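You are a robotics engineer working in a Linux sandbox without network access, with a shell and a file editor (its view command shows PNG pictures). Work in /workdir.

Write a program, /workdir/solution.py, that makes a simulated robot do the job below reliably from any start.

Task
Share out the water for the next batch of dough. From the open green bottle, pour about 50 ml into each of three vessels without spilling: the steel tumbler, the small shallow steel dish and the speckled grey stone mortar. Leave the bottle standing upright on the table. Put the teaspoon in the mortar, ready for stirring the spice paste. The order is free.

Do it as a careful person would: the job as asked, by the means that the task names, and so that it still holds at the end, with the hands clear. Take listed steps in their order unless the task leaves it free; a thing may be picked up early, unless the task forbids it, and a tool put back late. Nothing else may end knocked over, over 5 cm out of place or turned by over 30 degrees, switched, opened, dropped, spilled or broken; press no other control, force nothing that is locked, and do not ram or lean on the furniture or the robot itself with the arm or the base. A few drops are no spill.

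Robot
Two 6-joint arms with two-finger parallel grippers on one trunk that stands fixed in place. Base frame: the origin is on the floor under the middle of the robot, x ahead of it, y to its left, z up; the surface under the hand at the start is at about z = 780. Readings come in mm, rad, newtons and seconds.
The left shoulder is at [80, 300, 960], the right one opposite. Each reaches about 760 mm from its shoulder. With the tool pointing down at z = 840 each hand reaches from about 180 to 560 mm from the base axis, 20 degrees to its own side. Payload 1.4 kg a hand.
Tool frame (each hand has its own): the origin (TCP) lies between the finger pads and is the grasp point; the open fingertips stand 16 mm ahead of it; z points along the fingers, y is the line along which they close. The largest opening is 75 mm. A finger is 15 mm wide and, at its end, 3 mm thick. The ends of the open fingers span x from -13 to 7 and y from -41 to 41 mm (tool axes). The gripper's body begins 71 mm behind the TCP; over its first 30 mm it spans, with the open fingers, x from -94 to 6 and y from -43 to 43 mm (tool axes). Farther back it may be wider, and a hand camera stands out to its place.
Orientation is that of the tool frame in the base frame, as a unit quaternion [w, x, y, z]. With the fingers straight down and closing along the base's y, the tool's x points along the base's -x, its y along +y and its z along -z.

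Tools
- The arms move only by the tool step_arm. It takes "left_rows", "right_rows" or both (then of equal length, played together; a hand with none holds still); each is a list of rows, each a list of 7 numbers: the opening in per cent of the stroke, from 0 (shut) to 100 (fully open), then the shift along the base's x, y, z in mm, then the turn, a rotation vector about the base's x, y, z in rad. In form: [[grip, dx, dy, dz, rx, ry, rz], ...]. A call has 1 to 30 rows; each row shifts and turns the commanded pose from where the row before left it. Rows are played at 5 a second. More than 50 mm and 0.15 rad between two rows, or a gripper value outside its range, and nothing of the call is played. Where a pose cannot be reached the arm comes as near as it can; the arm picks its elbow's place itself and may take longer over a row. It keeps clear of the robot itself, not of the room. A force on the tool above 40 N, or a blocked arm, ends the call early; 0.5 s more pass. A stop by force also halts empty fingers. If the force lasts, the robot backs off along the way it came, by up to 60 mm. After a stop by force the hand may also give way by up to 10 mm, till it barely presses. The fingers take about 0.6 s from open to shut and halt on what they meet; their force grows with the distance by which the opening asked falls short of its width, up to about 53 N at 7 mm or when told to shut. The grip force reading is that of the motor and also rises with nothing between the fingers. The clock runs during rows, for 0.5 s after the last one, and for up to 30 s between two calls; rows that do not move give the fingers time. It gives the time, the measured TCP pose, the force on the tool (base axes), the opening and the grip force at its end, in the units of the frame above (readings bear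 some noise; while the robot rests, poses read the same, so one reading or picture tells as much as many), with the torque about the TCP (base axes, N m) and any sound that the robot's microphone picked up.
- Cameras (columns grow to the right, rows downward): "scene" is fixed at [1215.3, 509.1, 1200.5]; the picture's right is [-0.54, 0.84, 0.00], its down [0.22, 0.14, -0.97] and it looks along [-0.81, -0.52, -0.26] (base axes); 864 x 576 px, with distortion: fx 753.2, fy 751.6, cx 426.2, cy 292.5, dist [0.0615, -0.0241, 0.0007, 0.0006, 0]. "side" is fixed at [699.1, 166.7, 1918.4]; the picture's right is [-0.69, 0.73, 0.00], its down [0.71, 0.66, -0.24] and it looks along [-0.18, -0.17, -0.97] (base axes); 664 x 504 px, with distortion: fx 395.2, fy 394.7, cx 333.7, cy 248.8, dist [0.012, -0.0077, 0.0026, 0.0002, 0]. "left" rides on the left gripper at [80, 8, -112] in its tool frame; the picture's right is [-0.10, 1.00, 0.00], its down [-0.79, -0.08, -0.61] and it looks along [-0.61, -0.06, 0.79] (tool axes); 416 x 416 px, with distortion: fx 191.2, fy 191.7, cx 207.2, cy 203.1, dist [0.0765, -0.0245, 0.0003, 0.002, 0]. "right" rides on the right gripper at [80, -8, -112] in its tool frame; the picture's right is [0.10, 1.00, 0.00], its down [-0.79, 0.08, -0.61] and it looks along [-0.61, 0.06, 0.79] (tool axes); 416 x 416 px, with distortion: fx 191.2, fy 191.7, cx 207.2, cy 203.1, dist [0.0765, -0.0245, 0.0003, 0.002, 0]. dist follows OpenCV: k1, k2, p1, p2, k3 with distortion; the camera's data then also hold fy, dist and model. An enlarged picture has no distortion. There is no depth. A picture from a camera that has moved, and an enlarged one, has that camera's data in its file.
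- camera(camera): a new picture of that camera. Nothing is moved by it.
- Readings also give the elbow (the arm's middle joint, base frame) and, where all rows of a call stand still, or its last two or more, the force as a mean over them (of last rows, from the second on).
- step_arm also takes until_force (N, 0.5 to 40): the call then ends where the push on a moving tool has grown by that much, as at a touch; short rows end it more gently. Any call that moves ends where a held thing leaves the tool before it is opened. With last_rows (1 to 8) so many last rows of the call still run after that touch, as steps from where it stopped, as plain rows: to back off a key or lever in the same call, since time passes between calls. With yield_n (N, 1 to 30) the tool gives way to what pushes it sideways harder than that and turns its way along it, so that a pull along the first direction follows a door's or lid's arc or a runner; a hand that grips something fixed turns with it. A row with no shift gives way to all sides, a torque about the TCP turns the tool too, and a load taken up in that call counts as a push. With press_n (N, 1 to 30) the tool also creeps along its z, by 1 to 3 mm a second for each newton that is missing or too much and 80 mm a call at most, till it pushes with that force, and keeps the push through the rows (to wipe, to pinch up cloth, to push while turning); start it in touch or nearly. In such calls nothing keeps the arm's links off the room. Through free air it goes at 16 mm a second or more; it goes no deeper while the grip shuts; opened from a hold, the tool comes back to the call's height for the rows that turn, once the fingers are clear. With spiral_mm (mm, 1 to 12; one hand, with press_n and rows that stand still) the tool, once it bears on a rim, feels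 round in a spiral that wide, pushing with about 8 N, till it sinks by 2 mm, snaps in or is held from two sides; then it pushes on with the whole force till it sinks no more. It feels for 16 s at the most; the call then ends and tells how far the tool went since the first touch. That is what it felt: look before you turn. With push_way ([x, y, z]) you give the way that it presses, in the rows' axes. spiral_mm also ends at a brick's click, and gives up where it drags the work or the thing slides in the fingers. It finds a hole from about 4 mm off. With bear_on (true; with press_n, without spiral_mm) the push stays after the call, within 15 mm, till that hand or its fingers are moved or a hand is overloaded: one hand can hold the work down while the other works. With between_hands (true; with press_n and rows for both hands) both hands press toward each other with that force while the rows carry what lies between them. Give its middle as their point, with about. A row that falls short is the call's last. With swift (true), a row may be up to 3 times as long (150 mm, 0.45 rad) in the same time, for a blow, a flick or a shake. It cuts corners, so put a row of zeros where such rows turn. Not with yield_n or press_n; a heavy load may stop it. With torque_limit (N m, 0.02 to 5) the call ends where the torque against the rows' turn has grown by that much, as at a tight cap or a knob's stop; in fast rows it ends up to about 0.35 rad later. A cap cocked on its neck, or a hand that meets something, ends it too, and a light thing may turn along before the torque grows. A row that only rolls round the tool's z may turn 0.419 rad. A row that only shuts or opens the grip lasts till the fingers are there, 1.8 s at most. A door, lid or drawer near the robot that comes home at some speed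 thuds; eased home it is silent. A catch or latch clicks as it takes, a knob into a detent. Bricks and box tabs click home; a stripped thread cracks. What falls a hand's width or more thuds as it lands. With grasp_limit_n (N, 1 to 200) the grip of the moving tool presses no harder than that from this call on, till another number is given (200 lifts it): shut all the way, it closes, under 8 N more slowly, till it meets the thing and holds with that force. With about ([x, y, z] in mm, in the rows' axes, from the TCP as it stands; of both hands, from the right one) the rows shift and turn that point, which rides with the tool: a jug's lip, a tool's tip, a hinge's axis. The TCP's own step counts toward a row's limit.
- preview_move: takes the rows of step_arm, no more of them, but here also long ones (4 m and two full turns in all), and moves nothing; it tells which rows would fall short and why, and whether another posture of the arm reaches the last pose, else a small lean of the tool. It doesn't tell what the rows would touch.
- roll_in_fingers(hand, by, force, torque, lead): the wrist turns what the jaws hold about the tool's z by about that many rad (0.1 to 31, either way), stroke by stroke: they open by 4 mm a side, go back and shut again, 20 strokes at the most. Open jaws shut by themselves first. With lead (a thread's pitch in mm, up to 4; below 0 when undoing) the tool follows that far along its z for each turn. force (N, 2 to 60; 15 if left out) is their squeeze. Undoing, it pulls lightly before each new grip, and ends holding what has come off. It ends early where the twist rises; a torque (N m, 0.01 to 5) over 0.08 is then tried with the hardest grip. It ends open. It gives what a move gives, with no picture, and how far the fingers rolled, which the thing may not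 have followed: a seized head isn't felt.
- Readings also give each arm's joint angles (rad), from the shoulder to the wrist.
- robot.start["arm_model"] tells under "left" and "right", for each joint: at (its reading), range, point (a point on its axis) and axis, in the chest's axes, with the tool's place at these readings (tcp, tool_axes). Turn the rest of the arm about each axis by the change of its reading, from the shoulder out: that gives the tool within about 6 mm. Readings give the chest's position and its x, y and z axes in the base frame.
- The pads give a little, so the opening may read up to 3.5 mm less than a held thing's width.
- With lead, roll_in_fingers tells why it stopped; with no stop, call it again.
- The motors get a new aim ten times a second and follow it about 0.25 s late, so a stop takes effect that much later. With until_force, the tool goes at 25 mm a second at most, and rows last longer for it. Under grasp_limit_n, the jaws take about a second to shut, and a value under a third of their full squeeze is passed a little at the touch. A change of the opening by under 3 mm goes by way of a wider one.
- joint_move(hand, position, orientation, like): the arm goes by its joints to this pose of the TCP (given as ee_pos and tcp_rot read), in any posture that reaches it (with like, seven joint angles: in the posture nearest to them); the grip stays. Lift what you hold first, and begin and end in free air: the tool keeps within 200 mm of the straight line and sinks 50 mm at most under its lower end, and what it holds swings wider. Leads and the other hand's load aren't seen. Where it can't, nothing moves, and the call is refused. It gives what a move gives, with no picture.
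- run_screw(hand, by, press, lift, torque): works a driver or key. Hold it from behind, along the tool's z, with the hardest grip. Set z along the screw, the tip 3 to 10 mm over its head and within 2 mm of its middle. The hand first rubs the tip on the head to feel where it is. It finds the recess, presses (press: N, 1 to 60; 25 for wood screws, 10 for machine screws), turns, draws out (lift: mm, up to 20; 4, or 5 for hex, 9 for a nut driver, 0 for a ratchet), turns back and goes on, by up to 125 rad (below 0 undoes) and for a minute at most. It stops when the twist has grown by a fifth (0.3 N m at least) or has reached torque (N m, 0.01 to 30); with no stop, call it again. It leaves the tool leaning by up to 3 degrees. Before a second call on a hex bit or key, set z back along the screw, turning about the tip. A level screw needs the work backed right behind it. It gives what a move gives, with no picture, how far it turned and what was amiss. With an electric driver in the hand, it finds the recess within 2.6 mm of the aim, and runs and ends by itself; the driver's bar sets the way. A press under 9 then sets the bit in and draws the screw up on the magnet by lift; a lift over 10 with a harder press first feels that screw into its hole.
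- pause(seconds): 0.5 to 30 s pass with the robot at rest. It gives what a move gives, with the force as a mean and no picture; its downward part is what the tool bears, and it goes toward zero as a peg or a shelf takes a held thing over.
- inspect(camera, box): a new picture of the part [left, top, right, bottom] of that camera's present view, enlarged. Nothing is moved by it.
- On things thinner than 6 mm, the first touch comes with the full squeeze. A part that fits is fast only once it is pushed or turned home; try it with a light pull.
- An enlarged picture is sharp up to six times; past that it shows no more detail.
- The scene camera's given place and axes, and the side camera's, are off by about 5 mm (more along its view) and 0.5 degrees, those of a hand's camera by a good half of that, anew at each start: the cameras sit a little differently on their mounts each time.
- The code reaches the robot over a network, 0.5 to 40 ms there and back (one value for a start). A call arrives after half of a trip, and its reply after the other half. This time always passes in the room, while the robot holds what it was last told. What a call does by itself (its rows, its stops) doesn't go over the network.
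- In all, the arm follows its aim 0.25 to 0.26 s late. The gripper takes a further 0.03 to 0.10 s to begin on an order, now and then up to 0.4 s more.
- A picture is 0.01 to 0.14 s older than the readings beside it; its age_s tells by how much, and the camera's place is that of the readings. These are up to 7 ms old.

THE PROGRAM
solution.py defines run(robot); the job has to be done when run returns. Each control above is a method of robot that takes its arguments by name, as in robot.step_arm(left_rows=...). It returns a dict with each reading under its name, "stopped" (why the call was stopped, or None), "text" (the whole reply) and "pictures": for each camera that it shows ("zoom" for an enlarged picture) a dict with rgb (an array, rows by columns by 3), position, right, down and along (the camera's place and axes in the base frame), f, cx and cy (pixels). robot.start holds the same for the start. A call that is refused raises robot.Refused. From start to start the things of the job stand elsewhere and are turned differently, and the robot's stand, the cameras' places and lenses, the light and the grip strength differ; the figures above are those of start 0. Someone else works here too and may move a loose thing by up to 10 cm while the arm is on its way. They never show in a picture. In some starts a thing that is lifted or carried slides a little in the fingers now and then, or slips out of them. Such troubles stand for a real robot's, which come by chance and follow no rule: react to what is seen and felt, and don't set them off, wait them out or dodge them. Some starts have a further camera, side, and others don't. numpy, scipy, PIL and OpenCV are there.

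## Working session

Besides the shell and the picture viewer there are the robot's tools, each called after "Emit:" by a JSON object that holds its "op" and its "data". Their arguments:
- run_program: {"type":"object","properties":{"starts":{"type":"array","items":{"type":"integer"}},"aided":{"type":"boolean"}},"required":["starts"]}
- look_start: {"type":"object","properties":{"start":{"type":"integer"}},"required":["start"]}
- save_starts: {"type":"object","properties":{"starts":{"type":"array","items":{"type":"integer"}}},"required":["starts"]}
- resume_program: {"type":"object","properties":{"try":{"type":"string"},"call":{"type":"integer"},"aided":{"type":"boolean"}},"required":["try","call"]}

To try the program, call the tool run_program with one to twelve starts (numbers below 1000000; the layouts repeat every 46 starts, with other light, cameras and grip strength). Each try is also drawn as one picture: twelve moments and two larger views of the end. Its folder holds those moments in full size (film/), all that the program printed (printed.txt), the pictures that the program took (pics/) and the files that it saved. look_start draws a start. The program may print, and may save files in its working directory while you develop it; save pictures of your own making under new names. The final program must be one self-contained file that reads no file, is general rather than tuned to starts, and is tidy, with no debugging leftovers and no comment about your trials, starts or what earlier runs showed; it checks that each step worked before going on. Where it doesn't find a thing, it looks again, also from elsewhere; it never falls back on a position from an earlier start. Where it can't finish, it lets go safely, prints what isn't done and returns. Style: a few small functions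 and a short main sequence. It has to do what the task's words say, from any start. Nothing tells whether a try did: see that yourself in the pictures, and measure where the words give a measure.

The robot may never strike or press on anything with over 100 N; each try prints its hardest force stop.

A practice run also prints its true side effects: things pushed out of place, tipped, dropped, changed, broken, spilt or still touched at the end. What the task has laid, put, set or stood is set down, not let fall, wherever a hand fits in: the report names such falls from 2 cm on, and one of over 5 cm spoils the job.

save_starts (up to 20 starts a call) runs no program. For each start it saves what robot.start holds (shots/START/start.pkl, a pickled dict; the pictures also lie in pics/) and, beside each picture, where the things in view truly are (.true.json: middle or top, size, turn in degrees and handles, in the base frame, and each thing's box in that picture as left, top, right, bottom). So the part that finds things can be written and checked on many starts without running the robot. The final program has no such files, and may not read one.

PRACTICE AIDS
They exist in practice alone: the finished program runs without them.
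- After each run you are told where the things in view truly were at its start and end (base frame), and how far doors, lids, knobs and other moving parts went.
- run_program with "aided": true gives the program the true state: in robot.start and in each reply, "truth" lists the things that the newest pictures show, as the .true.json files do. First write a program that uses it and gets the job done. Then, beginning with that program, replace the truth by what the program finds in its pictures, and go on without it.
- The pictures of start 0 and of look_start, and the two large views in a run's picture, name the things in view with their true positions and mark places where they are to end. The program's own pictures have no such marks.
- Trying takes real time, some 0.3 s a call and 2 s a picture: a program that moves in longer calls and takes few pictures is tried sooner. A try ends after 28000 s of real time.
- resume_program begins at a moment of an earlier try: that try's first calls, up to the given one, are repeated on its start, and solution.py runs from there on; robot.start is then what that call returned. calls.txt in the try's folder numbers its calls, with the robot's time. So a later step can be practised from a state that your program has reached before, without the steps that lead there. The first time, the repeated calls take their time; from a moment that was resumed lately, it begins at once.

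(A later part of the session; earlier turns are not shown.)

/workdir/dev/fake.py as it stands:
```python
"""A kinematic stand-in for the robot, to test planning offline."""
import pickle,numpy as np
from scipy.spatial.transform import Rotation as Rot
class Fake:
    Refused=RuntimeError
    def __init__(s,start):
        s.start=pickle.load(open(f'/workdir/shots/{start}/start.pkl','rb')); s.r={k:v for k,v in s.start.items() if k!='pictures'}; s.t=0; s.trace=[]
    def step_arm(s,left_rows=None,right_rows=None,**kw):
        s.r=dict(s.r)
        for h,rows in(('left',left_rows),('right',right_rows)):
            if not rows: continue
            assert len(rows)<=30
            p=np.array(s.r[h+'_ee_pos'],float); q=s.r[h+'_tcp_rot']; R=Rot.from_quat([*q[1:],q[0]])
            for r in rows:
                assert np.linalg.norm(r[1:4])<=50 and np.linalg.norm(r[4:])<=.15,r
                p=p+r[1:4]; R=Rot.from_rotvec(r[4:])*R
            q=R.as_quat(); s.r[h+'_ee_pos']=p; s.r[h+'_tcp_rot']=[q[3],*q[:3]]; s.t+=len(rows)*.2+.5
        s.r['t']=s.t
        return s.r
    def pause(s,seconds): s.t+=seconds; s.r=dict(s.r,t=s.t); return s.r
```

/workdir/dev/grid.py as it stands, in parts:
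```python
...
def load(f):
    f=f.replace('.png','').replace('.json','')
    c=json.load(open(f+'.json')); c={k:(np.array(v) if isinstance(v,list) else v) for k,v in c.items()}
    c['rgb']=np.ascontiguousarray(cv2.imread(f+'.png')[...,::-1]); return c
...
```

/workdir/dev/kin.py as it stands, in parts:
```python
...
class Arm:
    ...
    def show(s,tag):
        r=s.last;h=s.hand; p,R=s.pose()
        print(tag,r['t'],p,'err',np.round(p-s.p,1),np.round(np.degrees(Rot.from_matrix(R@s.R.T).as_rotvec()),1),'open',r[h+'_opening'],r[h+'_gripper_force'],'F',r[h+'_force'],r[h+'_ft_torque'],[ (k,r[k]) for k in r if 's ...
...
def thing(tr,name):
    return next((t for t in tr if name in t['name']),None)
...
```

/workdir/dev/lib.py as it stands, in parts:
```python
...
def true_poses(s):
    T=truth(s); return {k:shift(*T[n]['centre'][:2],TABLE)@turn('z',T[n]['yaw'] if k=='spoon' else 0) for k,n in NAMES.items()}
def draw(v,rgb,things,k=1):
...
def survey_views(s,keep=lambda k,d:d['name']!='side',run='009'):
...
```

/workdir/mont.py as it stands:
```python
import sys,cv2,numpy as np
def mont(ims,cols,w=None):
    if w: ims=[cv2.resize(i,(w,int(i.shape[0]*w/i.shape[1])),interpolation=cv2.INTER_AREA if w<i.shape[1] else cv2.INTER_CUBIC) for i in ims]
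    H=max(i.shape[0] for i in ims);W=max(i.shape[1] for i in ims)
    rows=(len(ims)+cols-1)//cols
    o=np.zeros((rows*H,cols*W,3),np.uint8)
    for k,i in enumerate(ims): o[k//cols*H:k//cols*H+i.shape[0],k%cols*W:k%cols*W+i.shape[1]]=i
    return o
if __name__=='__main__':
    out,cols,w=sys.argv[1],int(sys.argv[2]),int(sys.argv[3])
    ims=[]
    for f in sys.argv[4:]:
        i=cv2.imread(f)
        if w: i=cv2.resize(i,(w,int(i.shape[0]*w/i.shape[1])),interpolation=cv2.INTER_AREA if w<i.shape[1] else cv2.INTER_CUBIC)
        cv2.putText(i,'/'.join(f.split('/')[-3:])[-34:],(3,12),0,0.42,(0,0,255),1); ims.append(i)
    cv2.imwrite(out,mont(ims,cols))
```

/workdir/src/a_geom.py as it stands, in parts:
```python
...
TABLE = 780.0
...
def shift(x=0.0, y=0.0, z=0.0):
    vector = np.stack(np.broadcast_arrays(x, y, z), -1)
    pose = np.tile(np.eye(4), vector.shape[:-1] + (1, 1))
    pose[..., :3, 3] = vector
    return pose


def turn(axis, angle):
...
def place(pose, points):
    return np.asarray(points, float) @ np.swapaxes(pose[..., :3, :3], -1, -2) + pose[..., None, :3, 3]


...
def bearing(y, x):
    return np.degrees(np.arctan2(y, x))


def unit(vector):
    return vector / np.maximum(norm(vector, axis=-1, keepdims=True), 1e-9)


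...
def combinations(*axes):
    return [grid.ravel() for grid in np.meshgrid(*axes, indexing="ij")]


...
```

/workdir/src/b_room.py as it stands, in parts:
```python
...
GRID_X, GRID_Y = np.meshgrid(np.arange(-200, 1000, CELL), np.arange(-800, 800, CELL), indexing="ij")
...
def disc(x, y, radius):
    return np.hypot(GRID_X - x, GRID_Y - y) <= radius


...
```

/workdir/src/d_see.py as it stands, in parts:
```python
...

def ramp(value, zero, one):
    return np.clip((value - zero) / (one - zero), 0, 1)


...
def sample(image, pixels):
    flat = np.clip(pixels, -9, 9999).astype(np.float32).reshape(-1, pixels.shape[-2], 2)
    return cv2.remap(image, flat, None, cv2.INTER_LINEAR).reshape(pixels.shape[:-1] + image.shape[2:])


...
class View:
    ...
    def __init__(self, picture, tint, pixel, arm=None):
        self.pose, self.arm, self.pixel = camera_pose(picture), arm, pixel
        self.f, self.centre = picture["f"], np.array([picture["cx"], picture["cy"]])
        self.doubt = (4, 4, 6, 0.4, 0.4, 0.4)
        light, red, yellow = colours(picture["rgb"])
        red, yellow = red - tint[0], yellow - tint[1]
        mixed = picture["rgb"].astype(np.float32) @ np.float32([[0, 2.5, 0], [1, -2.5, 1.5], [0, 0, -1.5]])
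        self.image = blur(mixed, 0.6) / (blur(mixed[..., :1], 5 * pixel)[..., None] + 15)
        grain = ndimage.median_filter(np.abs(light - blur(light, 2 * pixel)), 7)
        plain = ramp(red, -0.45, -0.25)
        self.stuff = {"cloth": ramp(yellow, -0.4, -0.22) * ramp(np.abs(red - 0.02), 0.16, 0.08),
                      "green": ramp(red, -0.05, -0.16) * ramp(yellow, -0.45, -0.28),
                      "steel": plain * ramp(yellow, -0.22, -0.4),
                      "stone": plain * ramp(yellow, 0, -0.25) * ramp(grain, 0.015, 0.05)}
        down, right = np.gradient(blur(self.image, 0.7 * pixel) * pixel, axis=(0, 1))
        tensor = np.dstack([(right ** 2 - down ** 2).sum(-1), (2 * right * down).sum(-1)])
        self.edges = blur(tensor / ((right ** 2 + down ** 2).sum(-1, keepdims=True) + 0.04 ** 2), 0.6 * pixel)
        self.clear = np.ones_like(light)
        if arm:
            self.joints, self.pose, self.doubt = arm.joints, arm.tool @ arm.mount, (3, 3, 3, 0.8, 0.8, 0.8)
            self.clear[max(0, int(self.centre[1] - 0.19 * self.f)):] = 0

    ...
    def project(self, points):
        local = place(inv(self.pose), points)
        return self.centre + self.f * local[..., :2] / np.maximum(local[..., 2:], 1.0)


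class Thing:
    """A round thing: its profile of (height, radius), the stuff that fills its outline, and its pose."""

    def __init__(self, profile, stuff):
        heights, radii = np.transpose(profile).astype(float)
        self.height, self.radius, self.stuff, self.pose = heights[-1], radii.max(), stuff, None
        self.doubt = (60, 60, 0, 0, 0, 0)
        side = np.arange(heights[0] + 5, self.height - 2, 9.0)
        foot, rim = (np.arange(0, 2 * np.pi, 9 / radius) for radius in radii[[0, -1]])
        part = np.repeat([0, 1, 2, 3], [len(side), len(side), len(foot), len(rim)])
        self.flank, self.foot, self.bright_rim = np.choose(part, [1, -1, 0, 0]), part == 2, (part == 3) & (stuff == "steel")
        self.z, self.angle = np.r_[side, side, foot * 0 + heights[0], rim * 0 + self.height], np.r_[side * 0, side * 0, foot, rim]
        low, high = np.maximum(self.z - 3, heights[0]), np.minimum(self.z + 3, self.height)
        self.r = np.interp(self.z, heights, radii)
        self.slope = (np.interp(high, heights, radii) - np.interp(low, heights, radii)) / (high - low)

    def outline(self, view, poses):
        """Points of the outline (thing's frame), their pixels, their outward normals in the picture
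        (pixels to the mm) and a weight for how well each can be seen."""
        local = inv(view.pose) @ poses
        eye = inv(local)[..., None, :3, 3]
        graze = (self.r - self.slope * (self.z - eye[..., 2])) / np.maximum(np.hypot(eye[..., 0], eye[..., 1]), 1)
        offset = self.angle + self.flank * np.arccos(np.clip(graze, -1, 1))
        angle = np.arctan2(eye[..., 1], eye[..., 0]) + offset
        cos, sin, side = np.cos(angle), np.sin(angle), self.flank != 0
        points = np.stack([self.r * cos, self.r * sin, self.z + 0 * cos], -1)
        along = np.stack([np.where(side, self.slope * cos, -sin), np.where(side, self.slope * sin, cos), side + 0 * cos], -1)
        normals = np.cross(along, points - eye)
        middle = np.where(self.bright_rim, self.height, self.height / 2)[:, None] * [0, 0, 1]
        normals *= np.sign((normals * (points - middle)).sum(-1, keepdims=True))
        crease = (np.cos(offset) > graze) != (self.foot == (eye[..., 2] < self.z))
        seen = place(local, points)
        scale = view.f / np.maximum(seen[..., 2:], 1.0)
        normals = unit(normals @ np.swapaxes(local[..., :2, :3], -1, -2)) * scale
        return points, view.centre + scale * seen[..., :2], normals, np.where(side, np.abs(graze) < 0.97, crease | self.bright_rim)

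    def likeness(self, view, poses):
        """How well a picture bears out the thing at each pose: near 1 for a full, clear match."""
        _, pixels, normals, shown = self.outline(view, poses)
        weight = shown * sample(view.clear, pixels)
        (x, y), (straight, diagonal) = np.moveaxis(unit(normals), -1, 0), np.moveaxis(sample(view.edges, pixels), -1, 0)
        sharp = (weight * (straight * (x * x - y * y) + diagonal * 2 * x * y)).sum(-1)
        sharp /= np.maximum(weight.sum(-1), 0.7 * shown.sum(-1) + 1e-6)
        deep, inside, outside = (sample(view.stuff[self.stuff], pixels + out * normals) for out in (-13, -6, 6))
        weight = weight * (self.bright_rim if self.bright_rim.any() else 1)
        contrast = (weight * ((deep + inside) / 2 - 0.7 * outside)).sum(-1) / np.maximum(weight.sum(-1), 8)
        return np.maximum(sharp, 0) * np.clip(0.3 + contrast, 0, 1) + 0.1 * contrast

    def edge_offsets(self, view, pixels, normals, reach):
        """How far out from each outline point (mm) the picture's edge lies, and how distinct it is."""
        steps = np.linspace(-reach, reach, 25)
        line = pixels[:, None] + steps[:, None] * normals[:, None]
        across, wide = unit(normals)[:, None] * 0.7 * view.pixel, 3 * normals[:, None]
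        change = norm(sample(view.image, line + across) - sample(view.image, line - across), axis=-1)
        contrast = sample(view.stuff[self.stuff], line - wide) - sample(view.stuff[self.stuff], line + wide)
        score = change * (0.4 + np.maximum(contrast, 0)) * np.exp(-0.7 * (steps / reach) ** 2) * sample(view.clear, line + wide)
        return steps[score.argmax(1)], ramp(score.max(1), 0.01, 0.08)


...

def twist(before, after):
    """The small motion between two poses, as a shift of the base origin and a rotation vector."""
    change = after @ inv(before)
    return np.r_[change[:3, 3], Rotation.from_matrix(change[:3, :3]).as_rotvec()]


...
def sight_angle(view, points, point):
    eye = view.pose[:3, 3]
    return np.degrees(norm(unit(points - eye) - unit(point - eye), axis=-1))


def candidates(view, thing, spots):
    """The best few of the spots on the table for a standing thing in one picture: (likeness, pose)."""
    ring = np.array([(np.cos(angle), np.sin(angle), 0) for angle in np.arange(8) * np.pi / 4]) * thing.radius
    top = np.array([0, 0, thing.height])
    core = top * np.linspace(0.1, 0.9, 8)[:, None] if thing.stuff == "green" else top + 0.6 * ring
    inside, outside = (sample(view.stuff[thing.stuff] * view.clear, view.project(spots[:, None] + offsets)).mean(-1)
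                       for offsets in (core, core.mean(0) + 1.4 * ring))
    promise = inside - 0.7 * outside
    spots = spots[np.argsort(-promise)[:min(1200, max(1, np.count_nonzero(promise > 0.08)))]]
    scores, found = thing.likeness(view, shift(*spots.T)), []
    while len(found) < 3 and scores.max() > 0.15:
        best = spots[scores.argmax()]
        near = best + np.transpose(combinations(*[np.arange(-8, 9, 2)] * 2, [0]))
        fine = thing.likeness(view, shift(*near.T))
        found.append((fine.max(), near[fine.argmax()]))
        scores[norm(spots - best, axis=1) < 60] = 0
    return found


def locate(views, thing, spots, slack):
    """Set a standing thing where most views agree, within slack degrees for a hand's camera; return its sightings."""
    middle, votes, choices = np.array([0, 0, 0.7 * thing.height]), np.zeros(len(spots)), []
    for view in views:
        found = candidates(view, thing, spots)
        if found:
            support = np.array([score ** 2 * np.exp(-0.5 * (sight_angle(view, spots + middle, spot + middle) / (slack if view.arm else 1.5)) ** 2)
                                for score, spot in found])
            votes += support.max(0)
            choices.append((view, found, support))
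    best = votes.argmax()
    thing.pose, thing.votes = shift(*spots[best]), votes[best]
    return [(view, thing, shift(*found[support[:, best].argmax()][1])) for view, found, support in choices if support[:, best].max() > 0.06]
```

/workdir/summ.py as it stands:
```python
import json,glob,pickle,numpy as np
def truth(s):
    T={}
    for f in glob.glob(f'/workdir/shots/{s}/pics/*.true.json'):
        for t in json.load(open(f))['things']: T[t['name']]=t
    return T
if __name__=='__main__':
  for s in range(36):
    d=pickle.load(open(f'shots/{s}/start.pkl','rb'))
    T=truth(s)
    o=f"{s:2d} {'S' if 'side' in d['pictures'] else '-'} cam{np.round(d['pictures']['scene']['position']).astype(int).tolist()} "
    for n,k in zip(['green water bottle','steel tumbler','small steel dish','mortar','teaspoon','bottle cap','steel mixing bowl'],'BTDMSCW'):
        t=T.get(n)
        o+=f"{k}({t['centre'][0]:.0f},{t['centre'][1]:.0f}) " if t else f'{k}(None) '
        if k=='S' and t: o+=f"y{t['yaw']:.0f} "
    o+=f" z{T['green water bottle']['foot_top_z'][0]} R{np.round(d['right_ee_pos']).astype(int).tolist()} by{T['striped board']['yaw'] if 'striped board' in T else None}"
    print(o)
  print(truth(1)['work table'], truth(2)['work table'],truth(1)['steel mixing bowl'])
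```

View /workdir/v/a.png

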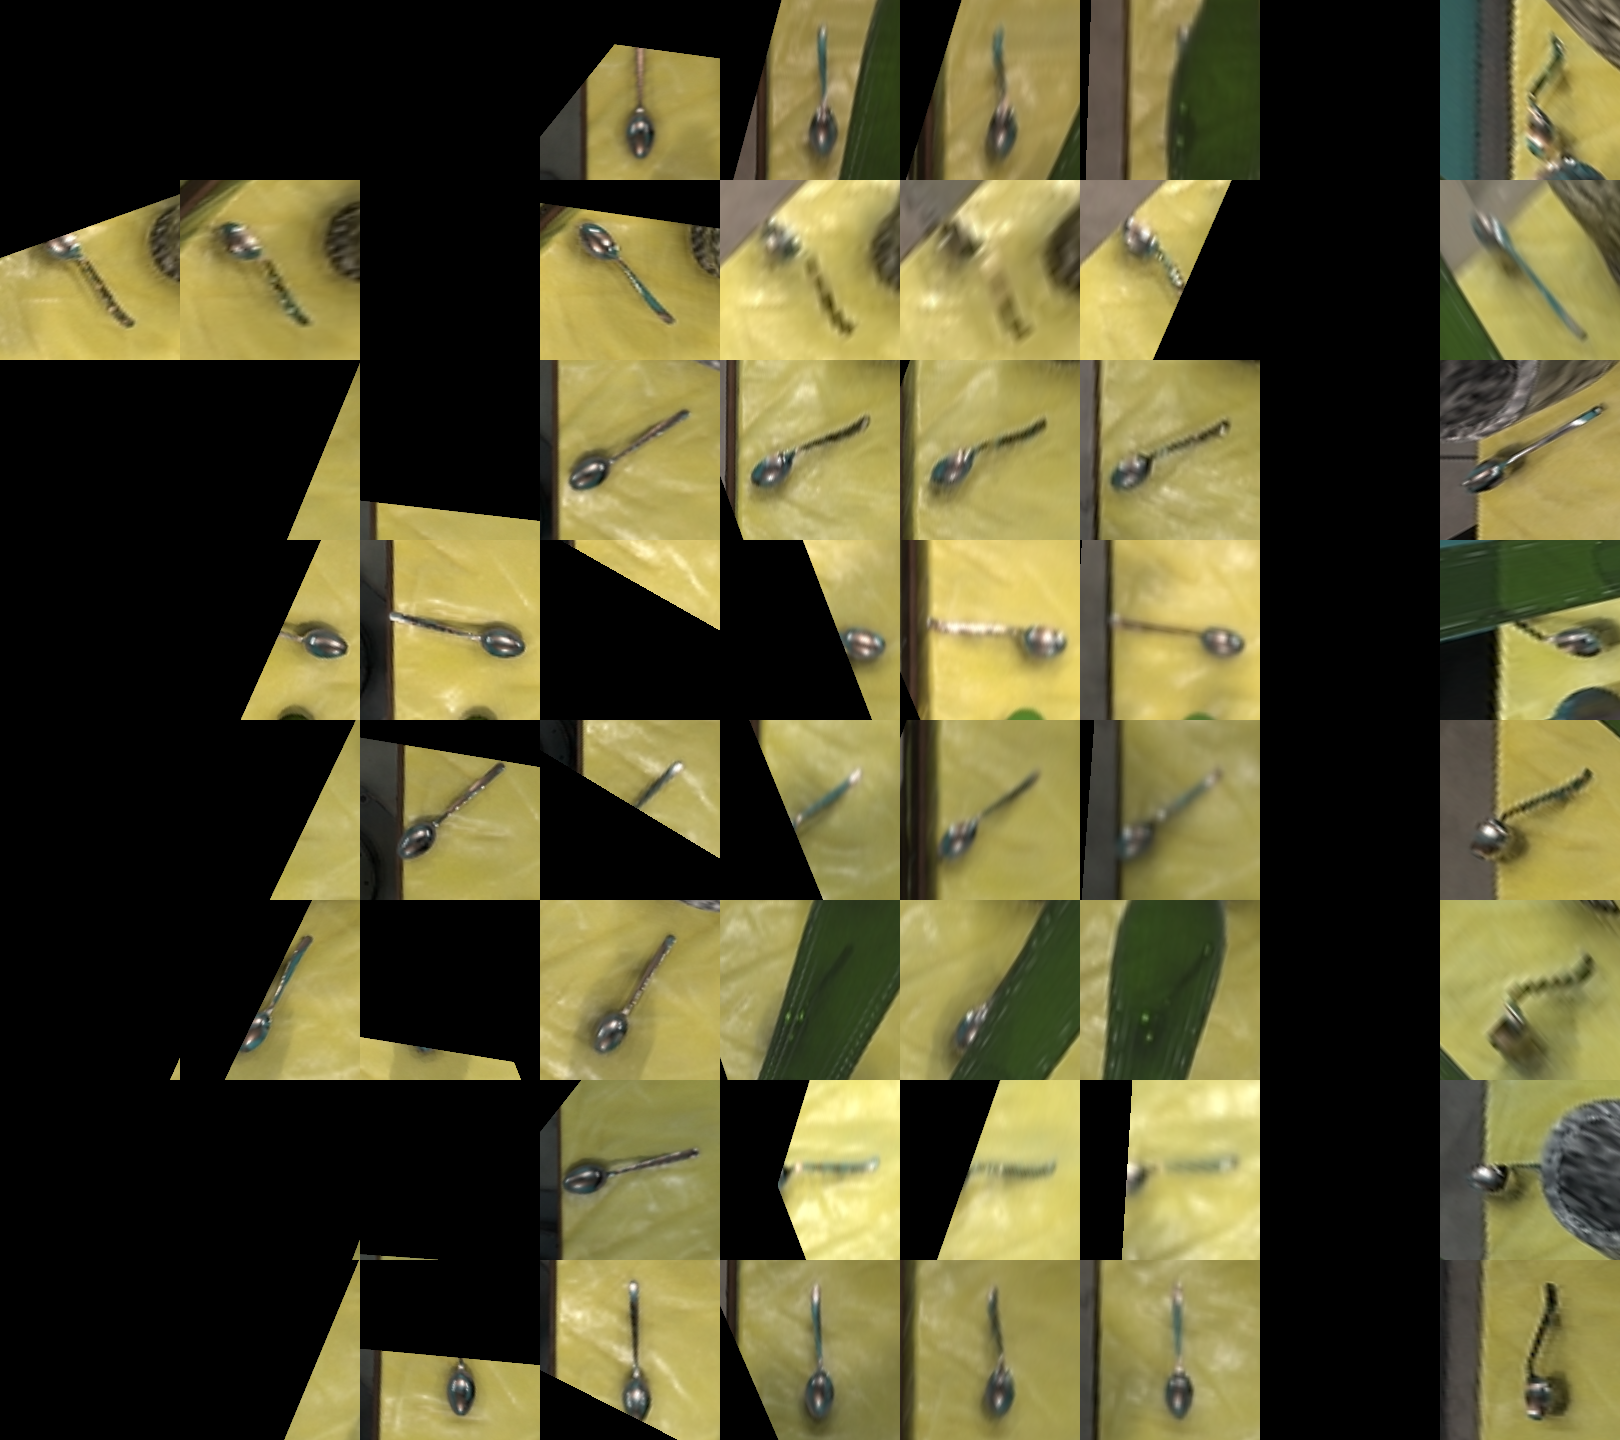

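```bash
cd /workdir/src && python3 - <<'E'
s=open('d_see.py').read()
head=s[:s.index("class Thing:")]
head=head.replace('''        plain = ramp(red, -0.45, -0.25)
''','').replace('"cloth": ramp(yellow, -0.4, -0.22) * ramp(np.abs(red - 0.02), 0.16, 0.08),','"cloth": ramp(yellow, -0.45, -0.25) * ramp(np.abs(red - 0.02), 0.16, 0.08) * ramp(light, 3.9, 4.2),').replace("plain * ramp","ramp")
things='''class Thing:
    """Something that is known by its outline and by the stuff that fills it."""

    pose = None

    def picture_of(self, view, poses, points, normals):
        """Pixels of outline points, and their outward normals in the picture in pixels to the mm."""
        local = inv(view.pose) @ poses
        seen = place(local, points)
        scale = view.f / np.maximum(seen[..., 2:], 1.0)
        return view.centre + scale * seen[..., :2], unit(normals @ np.swapaxes(local[..., :2, :3], -1, -2)) * scale

    def likeness(self, view, poses):
        """How well a picture bears out the thing at each pose: near 1 for a full, clear match."""
        _, pixels, normals, shown = self.outline(view, poses)
        weight = shown * sample(view.clear, pixels)
        (x, y), (straight, diagonal) = np.moveaxis(unit(normals), -1, 0), np.moveaxis(sample(view.edges, pixels), -1, 0)
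        sharp = (weight * (straight * (x * x - y * y) + diagonal * 2 * x * y)).sum(-1)
        sharp /= np.maximum(weight.sum(-1), 0.7 * shown.sum(-1) + 1e-6)
        deep, inside, outside = (sample(view.stuff[self.stuff], pixels + out * normals)
                                 for out in (-self.filled[:, None], -self.filled[:, None] / 2, 6))
        weight = weight * (self.filled > 0)
        contrast = (weight * ((deep + inside) / 2 - 0.7 * outside)).sum(-1) / np.maximum(weight.sum(-1), 8)
        return np.maximum(sharp, 0) * np.clip(0.3 + contrast, 0, 1) + 0.1 * contrast

    def edge_offsets(self, view, pixels, normals, reach):
        """How far out from each outline point (mm) the picture's edge lies, and how distinct it is."""
        steps = np.linspace(-reach, reach, 25)
        line = pixels[:, None] + steps[:, None] * normals[:, None]
        across, wide = unit(normals)[:, None] * 0.7 * view.pixel, 3 * normals[:, None]
        change = norm(sample(view.image, line + across) - sample(view.image, line - across), axis=-1)
        contrast = sample(view.stuff[self.stuff], line - wide) - sample(view.stuff[self.stuff], line + wide)
        score = change * (0.4 + np.maximum(contrast, 0)) * np.exp(-0.7 * (steps / reach) ** 2) * sample(view.clear, line + wide)
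        return steps[score.argmax(1)], ramp(score.max(1), 0.01, 0.08)


class Vessel(Thing):
    """A round thing with a profile of (height, radius). Steel shows its whole rim, and is grey inside that alone."""

    yaws, doubt = np.zeros(1), (60, 60, 0, 0, 0, 0)

    def __init__(self, stuff, profile):
        heights, radii = np.transpose(profile).astype(float)
        self.stuff, self.height, self.radius = stuff, heights[-1], radii.max()
        side = np.arange(heights[0] + 5, self.height - 2, 9.0)
        foot, rim = (np.arange(0, 2 * np.pi, 9 / radius) for radius in radii[[0, -1]])
        part = np.repeat([0, 1, 2, 3], [len(side), len(side), len(foot), len(rim)])
        self.flank, self.foot, self.bright = np.choose(part, [1, -1, 0, 0]), part == 2, (part == 3) & (stuff == "steel")
        self.filled = 13.0 * (self.bright | (stuff != "steel"))
        self.z = np.r_[side, side, foot * 0 + heights[0], rim * 0 + self.height]
        self.angle, self.r = np.r_[side * 0, side * 0, foot, rim], np.interp(self.z, heights, radii)
        low, high = np.maximum(self.z - 3, heights[0]), np.minimum(self.z + 3, self.height)
        self.slope = (np.interp(high, heights, radii) - np.interp(low, heights, radii)) / (high - low)
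        top = np.array([0, 0, self.height])
        self.core = top * np.linspace(0.1, 0.9, 8)[:, None] if stuff == "green" else top + 0.6 * self.radius * RING

    def outline(self, view, poses):
        """Points of the outline in the thing's frame, their pixels and normals, and which of them show."""
        eye = (inv(poses) @ view.pose)[..., None, :3, 3]
        graze = (self.r - self.slope * (self.z - eye[..., 2])) / np.maximum(np.hypot(eye[..., 0], eye[..., 1]), 1)
        offset = self.angle + self.flank * np.arccos(np.clip(graze, -1, 1))
        angle = np.arctan2(eye[..., 1], eye[..., 0]) + offset
        cos, sin, side = np.cos(angle), np.sin(angle), self.flank != 0
        points = np.stack([self.r * cos, self.r * sin, self.z + 0 * cos], -1)
        along = np.stack([np.where(side, self.slope * cos, -sin), np.where(side, self.slope * sin, cos), side + 0 * cos], -1)
        normals = np.cross(along, points - eye)
        middle = np.where(self.bright, self.height, self.height / 2)[:, None] * [0, 0, 1]
        normals *= np.sign((normals * (points - middle)).sum(-1, keepdims=True))
        crease = (np.cos(offset) > graze) != (self.foot == (eye[..., 2] < self.z))
        return (points, *self.picture_of(view, poses, points, normals), np.where(side, np.abs(graze) < 0.97, crease | self.bright))

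    def block(self):
        return block(disc(*self.pose[:2, 3], self.radius), TABLE + self.height)


class Spoon(Thing):
    """The teaspoon; its origin is under the middle of its bowl, and x runs from the handle to the tip."""

    stuff, height, radius, core = "steel", 14.0, 23.0, 7 * RING + [0, 0, 9]
    yaws, doubt = np.arange(0, 360, 6), (60, 60, 0, 0, 0, 20)

    def __init__(self):
        angle = np.radians(np.linspace(-150, 150, 15))
        bowl = np.c_[23 * np.cos(angle), 14.3 * np.sin(angle), 9 + 0 * angle]
        x = np.linspace(-114, -28, 12)
        handle = np.c_[x, np.interp(x, [-114, -100, -50], [4, 4.5, 2.5]), np.interp(x, [-100, -66, -32], [3, 7, 13])]
        rim = np.vstack([handle * [1, -1, 1], bowl, handle[::-1]])
        self.points, self.along = rim, np.gradient(rim, axis=0)
        self.filled = np.clip(np.abs(rim[:, 1]), 2, 9)

    def outline(self, view, poses):
        sight = self.points - (inv(poses) @ view.pose)[..., None, :3, 3]
        pixels, normals = self.picture_of(view, poses, self.points, np.cross(sight, self.along))
        return self.points, pixels, normals, np.ones(pixels.shape[:-1], bool)

    def block(self):
        return block(np.any([disc(*point[:2], 12) for point in place(self.pose, np.linspace([12, 0, 0], [-108, 0, 0], 12))], 0), TABLE + 14)


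def make_things():
    return {"bottle": Vessel("green", [(2, 33.3), (10, 35.8), (43, 35.7), (73, 35), (103, 34.3), (133, 35), (173, 36),
                                       (193, 34), (203, 31), (213, 27), (223, 21.6), (233, 16.3), (236, 15.9), (253.5, 15.9)]),
            "tumbler": Vessel("steel", [(1, 27.6), (85, 33), (94, 35.3)]),
            "dish": Vessel("steel", [(1, 40), (24, 47.5), (30, 50.3)]),
            "mortar": Vessel("stone", [(2, 43.5), (10, 42.5), (25, 51.5), (40, 60), (55, 63.2), (87.5, 65)]),
            "spoon": Spoon()}


'''
adj=s[s.index("def twist"):s.index("def candidates")]
rest='''def candidates(view, thing, spots):
    """The best few poses, on the given spots of the table, for a thing in one picture: (likeness, pose)."""
    inside, outside = (sample(view.stuff[thing.stuff] * view.clear, view.project(spots[:, None] + offsets)).mean(-1)
                       for offsets in (thing.core, thing.core.mean(0) + 1.4 * thing.radius * RING))
    promise = inside - 0.7 * outside
    count = np.clip(np.count_nonzero(promise > 0.08), 1, max(1200 // len(thing.yaws), 70))
    poses = (shift(*spots[np.argsort(-promise)[:count]].T)[:, None] @ turn("z", thing.yaws)).reshape(-1, 4, 4)
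    scores, found = thing.likeness(view, poses), []
    while len(found) < 3 and scores.max() > 0.15:
        x, y, yaw = combinations(range(-6, 7, 2), range(-6, 7, 2), (-4, -2, 0, 2, 4) if thing.doubt[5] else [0])
        near = poses[scores.argmax()] @ shift(x, y) @ turn("z", yaw)
        fine = thing.likeness(view, near)
        found.append((fine.max(), near[fine.argmax()]))
        scores[norm(poses[:, :3, 3] - near[0, :3, 3], axis=1) < 60] = 0
    return found


def locate(views, thing, spots, slack):
    """Put a thing on the spot that most views agree on, a hand's camera within slack degrees.
    Returns its sightings; thing.votes tells how sure that is."""
    middle, votes, choices = thing.core.mean(0), np.zeros(len(spots)), []
    for view in views:
        found = candidates(view, thing, spots)
        if found:
            misses = np.array([sight_angle(view, spots + middle, pose[:3, 3] + middle) for _, pose in found])
            support = np.array([[score ** 2] for score, _ in found]) * np.exp(-0.5 * (misses / (slack if view.arm else 1.5)) ** 2)
            votes += support.max(0)
            choices.append((view, found, support))
    best = votes.argmax()
    ranked = sorted(((support[:, best].max(), view, found[support[:, best].argmax()][1]) for view, found, support in choices), key=lambda c: -c[0])
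    sightings = [(view, thing, pose) for support, view, pose in ranked if support > 0.06]
    thing.votes = votes[best]
    if sightings:
        thing.pose = sightings[0][2]
    return [sighting for sighting in sightings if sighting[2][:3, 0] @ thing.pose[:3, 0] > 0.9]


def cloth_seen(views, height):
    """The grid cells through which, at this height, some view sees the cloth."""
    cells = np.dstack([GRID_X, GRID_Y, GRID_X * 0 + TABLE + height])
    return sum(sample(cv2.erode(view.stuff["cloth"] * view.clear, np.ones((3, 3))), view.project(cells)) > 0.5 for view in views)


def table_top(views):
    labels, _ = ndimage.label(ndimage.binary_opening(cloth_seen(views, 0) > 1, iterations=3))
    largest = labels == np.bincount(labels[labels > 0]).argmax()
    hull = cv2.convexHull(np.argwhere(largest)[:, ::-1].astype(np.int32))
    return cv2.fillConvexPoly(np.zeros(GRID_X.shape, np.uint8), hull, 1) > 0


def clutter_blocks(views, table, things):
    """Whatever else stands on the table, as layers: a cell is free once the cloth is seen through it."""
    taken = ndimage.binary_erosion(table, iterations=3) & np.all([thing.block()[0] > 16 for thing in things], 0)
    blocks = {}
    for height, top in zip((6, 24, 40, 62, 90, 140), (22, 38, 60, 88, 135, 280)):
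        taken = ndimage.binary_opening(taken & (cloth_seen(views, height) == 0), iterations=2)
        blocks[f"clutter up to {top}"] = block(taken, TABLE + top)
        taken = ndimage.binary_dilation(taken, iterations=2)
    return blocks
'''
head=head.replace("def ramp(","RING = np.array([(np.cos(angle), np.sin(angle), 0) for angle in np.arange(8) * np.pi / 4])\n\n\ndef ramp(")
open('d_see.py','w').write(head+things+adj+rest)
s=open('../dev/lib.py').read()
s=s.replace("turn('z',T[n]['yaw'] if k=='spoon' else 0) for","(turn('z',T[n]['yaw'])@shift(47) if k=='spoon' else np.eye(4)) for")
open('../dev/lib.py','w').write(s)
E
cd ../dev; cat > t_clut.py <<'E'
from lib import *
X,Y=combinations(np.arange(200,900,6.),np.arange(-620,621,6.)); SP=np.c_[X,Y,X*0+TABLE][np.hypot(X-60,np.abs(Y)-300)<830]
F=pickle.load(open('fitted.pkl','rb')); ims=[]
for s in range(12):
    views,arms=survey_views(s); P=true_poses(s); th=make_things(); t0=time.time()
    for v,p in zip(views,F[s][0]): v.pose=p
    for n,p in F[s][1].items(): th[n].pose=p
    sp=th['spoon']; S=locate(views,sp,SP,1.5); t1=time.time(); e=inv(P['spoon'])@sp.pose
    tb=table_top(views); B=clutter_blocks(views,tb,th.values())
    print(s,f'{sp.votes:.2f}',len(S),e[:2,3],bearing(e[1,0],e[0,0]).round(1),[round(float(sp.likeness(v,p)),2) for v,_,p in S],f'{t1-t0:.1f} {time.time()-t1:.1f}')
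    H=np.max([(d==0)*(top-TABLE) for d,top in B.values()],0); im=cv2.applyColorMap(np.clip(H*1.5,0,255).astype(np.uint8),cv2.COLORMAP_JET); im[H==0]=0; im[tb&(H==0)]=90
    for t in th.values(): im[t.block()[0]==0]=255
    ims.append(im[80:][::-1,::-1])
cv2.imwrite('/workdir/v/a.png',mont(ims,4))
E
python3 t_clut.py
```

```text
0 2.29 5 [ 546.29 -321.74] -167.0 [0.75, 0.75, 0.74, 0.67, 0.64] 2.1 1.4
1 2.15 4 [-606.45 -221.81] 65.0 [0.83, 0.78, 0.73, 0.61] 2.1 1.4
2 1.53 2 [-548.21 -491.89] -139.0 [0.79, 0.8] 2.2 1.4
3 2.16 4 [ -23.   -604.38] 132.0 [0.79, 0.77, 0.74, 0.65] 2.2 1.5
4 1.92 4 [-583.41  361.8 ] 4.0 [0.77, 0.73, 0.72, 0.64] 2.2 1.5
5 2.08 4 [7.4  0.82] -0.0 [0.86, 0.79, 0.71, 0.48] 2.1 1.4
6 2.00 3 [4.87 7.56] 1.0 [0.84, 0.85, 0.77] 2.1 1.4
7 1.68 3 [-471.08  504.55] -62.0 [0.74, 0.67, 0.73] 2.2 1.5
8 2.38 5 [ -25.45 -513.63] 142.0 [0.82, 0.77, 0.71, 0.63, 0.61] 2.2 1.4
9 2.54 5 [ 245.5  -475.95] 172.0 [0.82, 0.77, 0.72, 0.7, 0.61] 2.2 1.5
10 1.48 3 [-211.88 -677.63] 113.0 [0.8, 0.7, 0.61] 1.6 1.1
11 1.90 4 [ 0.25 -6.35] 2.0 [0.79, 0.74, 0.64, 0.61] 1.6 1.1
```

View /workdir/v/a.png

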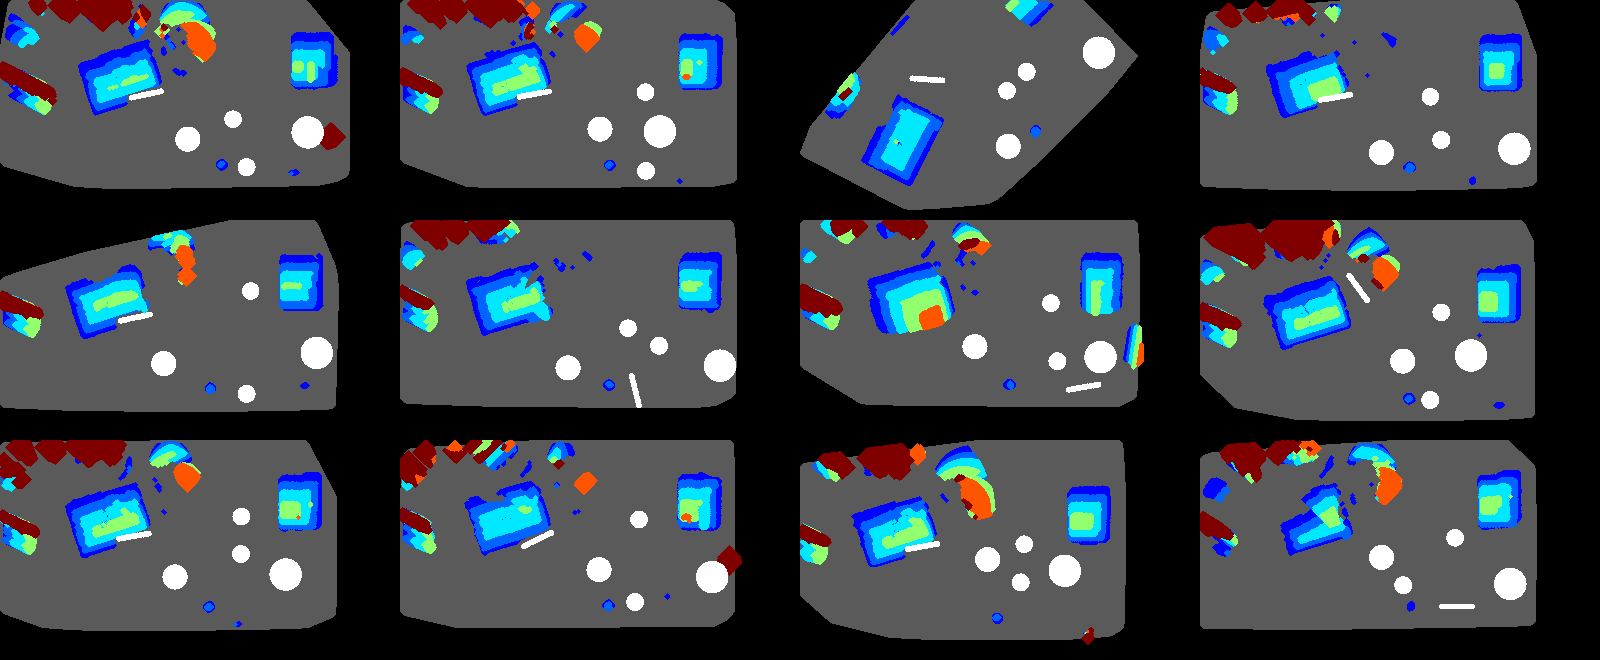

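```bash
cd /workdir/src && python3 - <<'E'
s=open('d_see.py').read()
s=s[:s.index("def cloth_seen")]+'''def count_on_grid(views, masks, height):
    """For each grid cell, in how many views the point at this height above it falls on the mask."""
    cells = np.dstack([GRID_X, GRID_Y, GRID_X * 0 + TABLE + height])
    return sum(sample(mask, view.project(cells)) > 0.5 for view, mask in zip(views, masks))


def hull_of(pixels, shape):
    return cv2.fillConvexPoly(np.zeros(shape, np.float32), cv2.convexHull(np.clip(pixels, -9999, 9999).astype(np.int32)), 1)


def map_table(views, things):
    """The table top on the grid, and whatever else stands on it as layers of obstacles.
    A point is taken if two views show something unknown there and none sees the cloth through it."""
    cloth = [cv2.erode(view.stuff["cloth"] * view.clear, np.ones((3, 3))) for view in views]
    covered = ndimage.binary_opening(count_on_grid(views, cloth, 0) > 1, iterations=5)
    table = hull_of(np.argwhere(covered)[:, ::-1], GRID_X.shape) > 0
    inner, unknown = ndimage.binary_erosion(table, iterations=3), []
    for view in views:
        points = np.c_[GRID_X[inner], GRID_Y[inner], np.full(inner.sum(), TABLE)][::7]
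        mask = hull_of(view.project(points[place(inv(view.pose), points)[:, 2] > 30]), view.clear.shape)
        for thing in things:
            _, pixels, normals, shown = thing.outline(view, thing.pose)
            mask *= 1 - hull_of((pixels + 6 * normals)[shown], mask.shape)
        unknown.append(mask * view.clear * (1 - view.stuff["cloth"]))
    blocks = {}
    for height, top in zip((8, 26, 44, 62, 80, 110, 170), (22, 40, 58, 76, 100, 160, 280)):
        taken = inner & (count_on_grid(views, cloth, height) == 0) & (count_on_grid(views, unknown, height) > 1)
        blocks[f"clutter up to {top}"] = block(ndimage.binary_opening(taken, iterations=2), TABLE + top)
    return table, blocks
'''
s=s.replace('''    def block(self):
        return block(np.any(''','''    def likeness(self, view, poses):
        _, pixels, normals, _ = self.outline(view, poses)
        on_cloth = sample(view.stuff["cloth"] * view.clear + 1 - view.clear, pixels + 9 * normals).mean(-1)
        return super().likeness(view, poses) * ramp(on_cloth, 0.4, 0.8)

    def block(self):
        return block(np.any(''')
open('d_see.py','w').write(s)
s=open('../dev/t_clut.py').read()
s=s.replace("tb=table_top(views); B=clutter_blocks(views,tb,th.values())","tb,B=map_table(views,th.values())")
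open('../dev/t_clut.py','w').write(s)
E
cd ../dev; python3 t_clut.py
```

```text
0 1.80 4 [-2.83 -9.23] 1.0 [0.9, 0.75, 0.58, 0.34] 2.9 2.7
1 0.91 2 [-4.19  6.43] 1.0 [0.81, 0.45] 3.0 2.6
2 1.25 5 [-0.83 -4.7 ] 1.0 [0.83, 0.49, 0.41, 0.33, 0.27] 2.9 2.6
3 1.52 4 [0.74 1.85] 0.0 [0.89, 0.54, 0.52, 0.45] 2.9 2.7
4 1.25 3 [ 6.32 -5.71] -0.0 [0.88, 0.63, 0.36] 2.8 2.7
5 1.79 5 [7.4  0.82] -0.0 [0.86, 0.79, 0.48, 0.31, 0.26] 3.0 2.8
6 2.72 5 [4.87 7.56] 1.0 [0.84, 0.85, 0.77, 0.74, 0.45] 3.3 2.6
7 1.94 3 [-1.27  5.29] -0.0 [0.87, 0.81, 0.74] 3.1 2.7
8 1.00 2 [-2.33 -0.8 ] 0.0 [0.86, 0.53] 2.9 2.6
9 1.27 2 [-1.06 -6.94] 0.0 [0.82, 0.78] 2.8 2.7
10 0.71 1 [0.28 1.9 ] -1.0 [0.84] 3.0 2.7
11 2.13 5 [ 0.25 -6.35] 2.0 [0.79, 0.74, 0.64, 0.6, 0.42] 2.5 2.6
```

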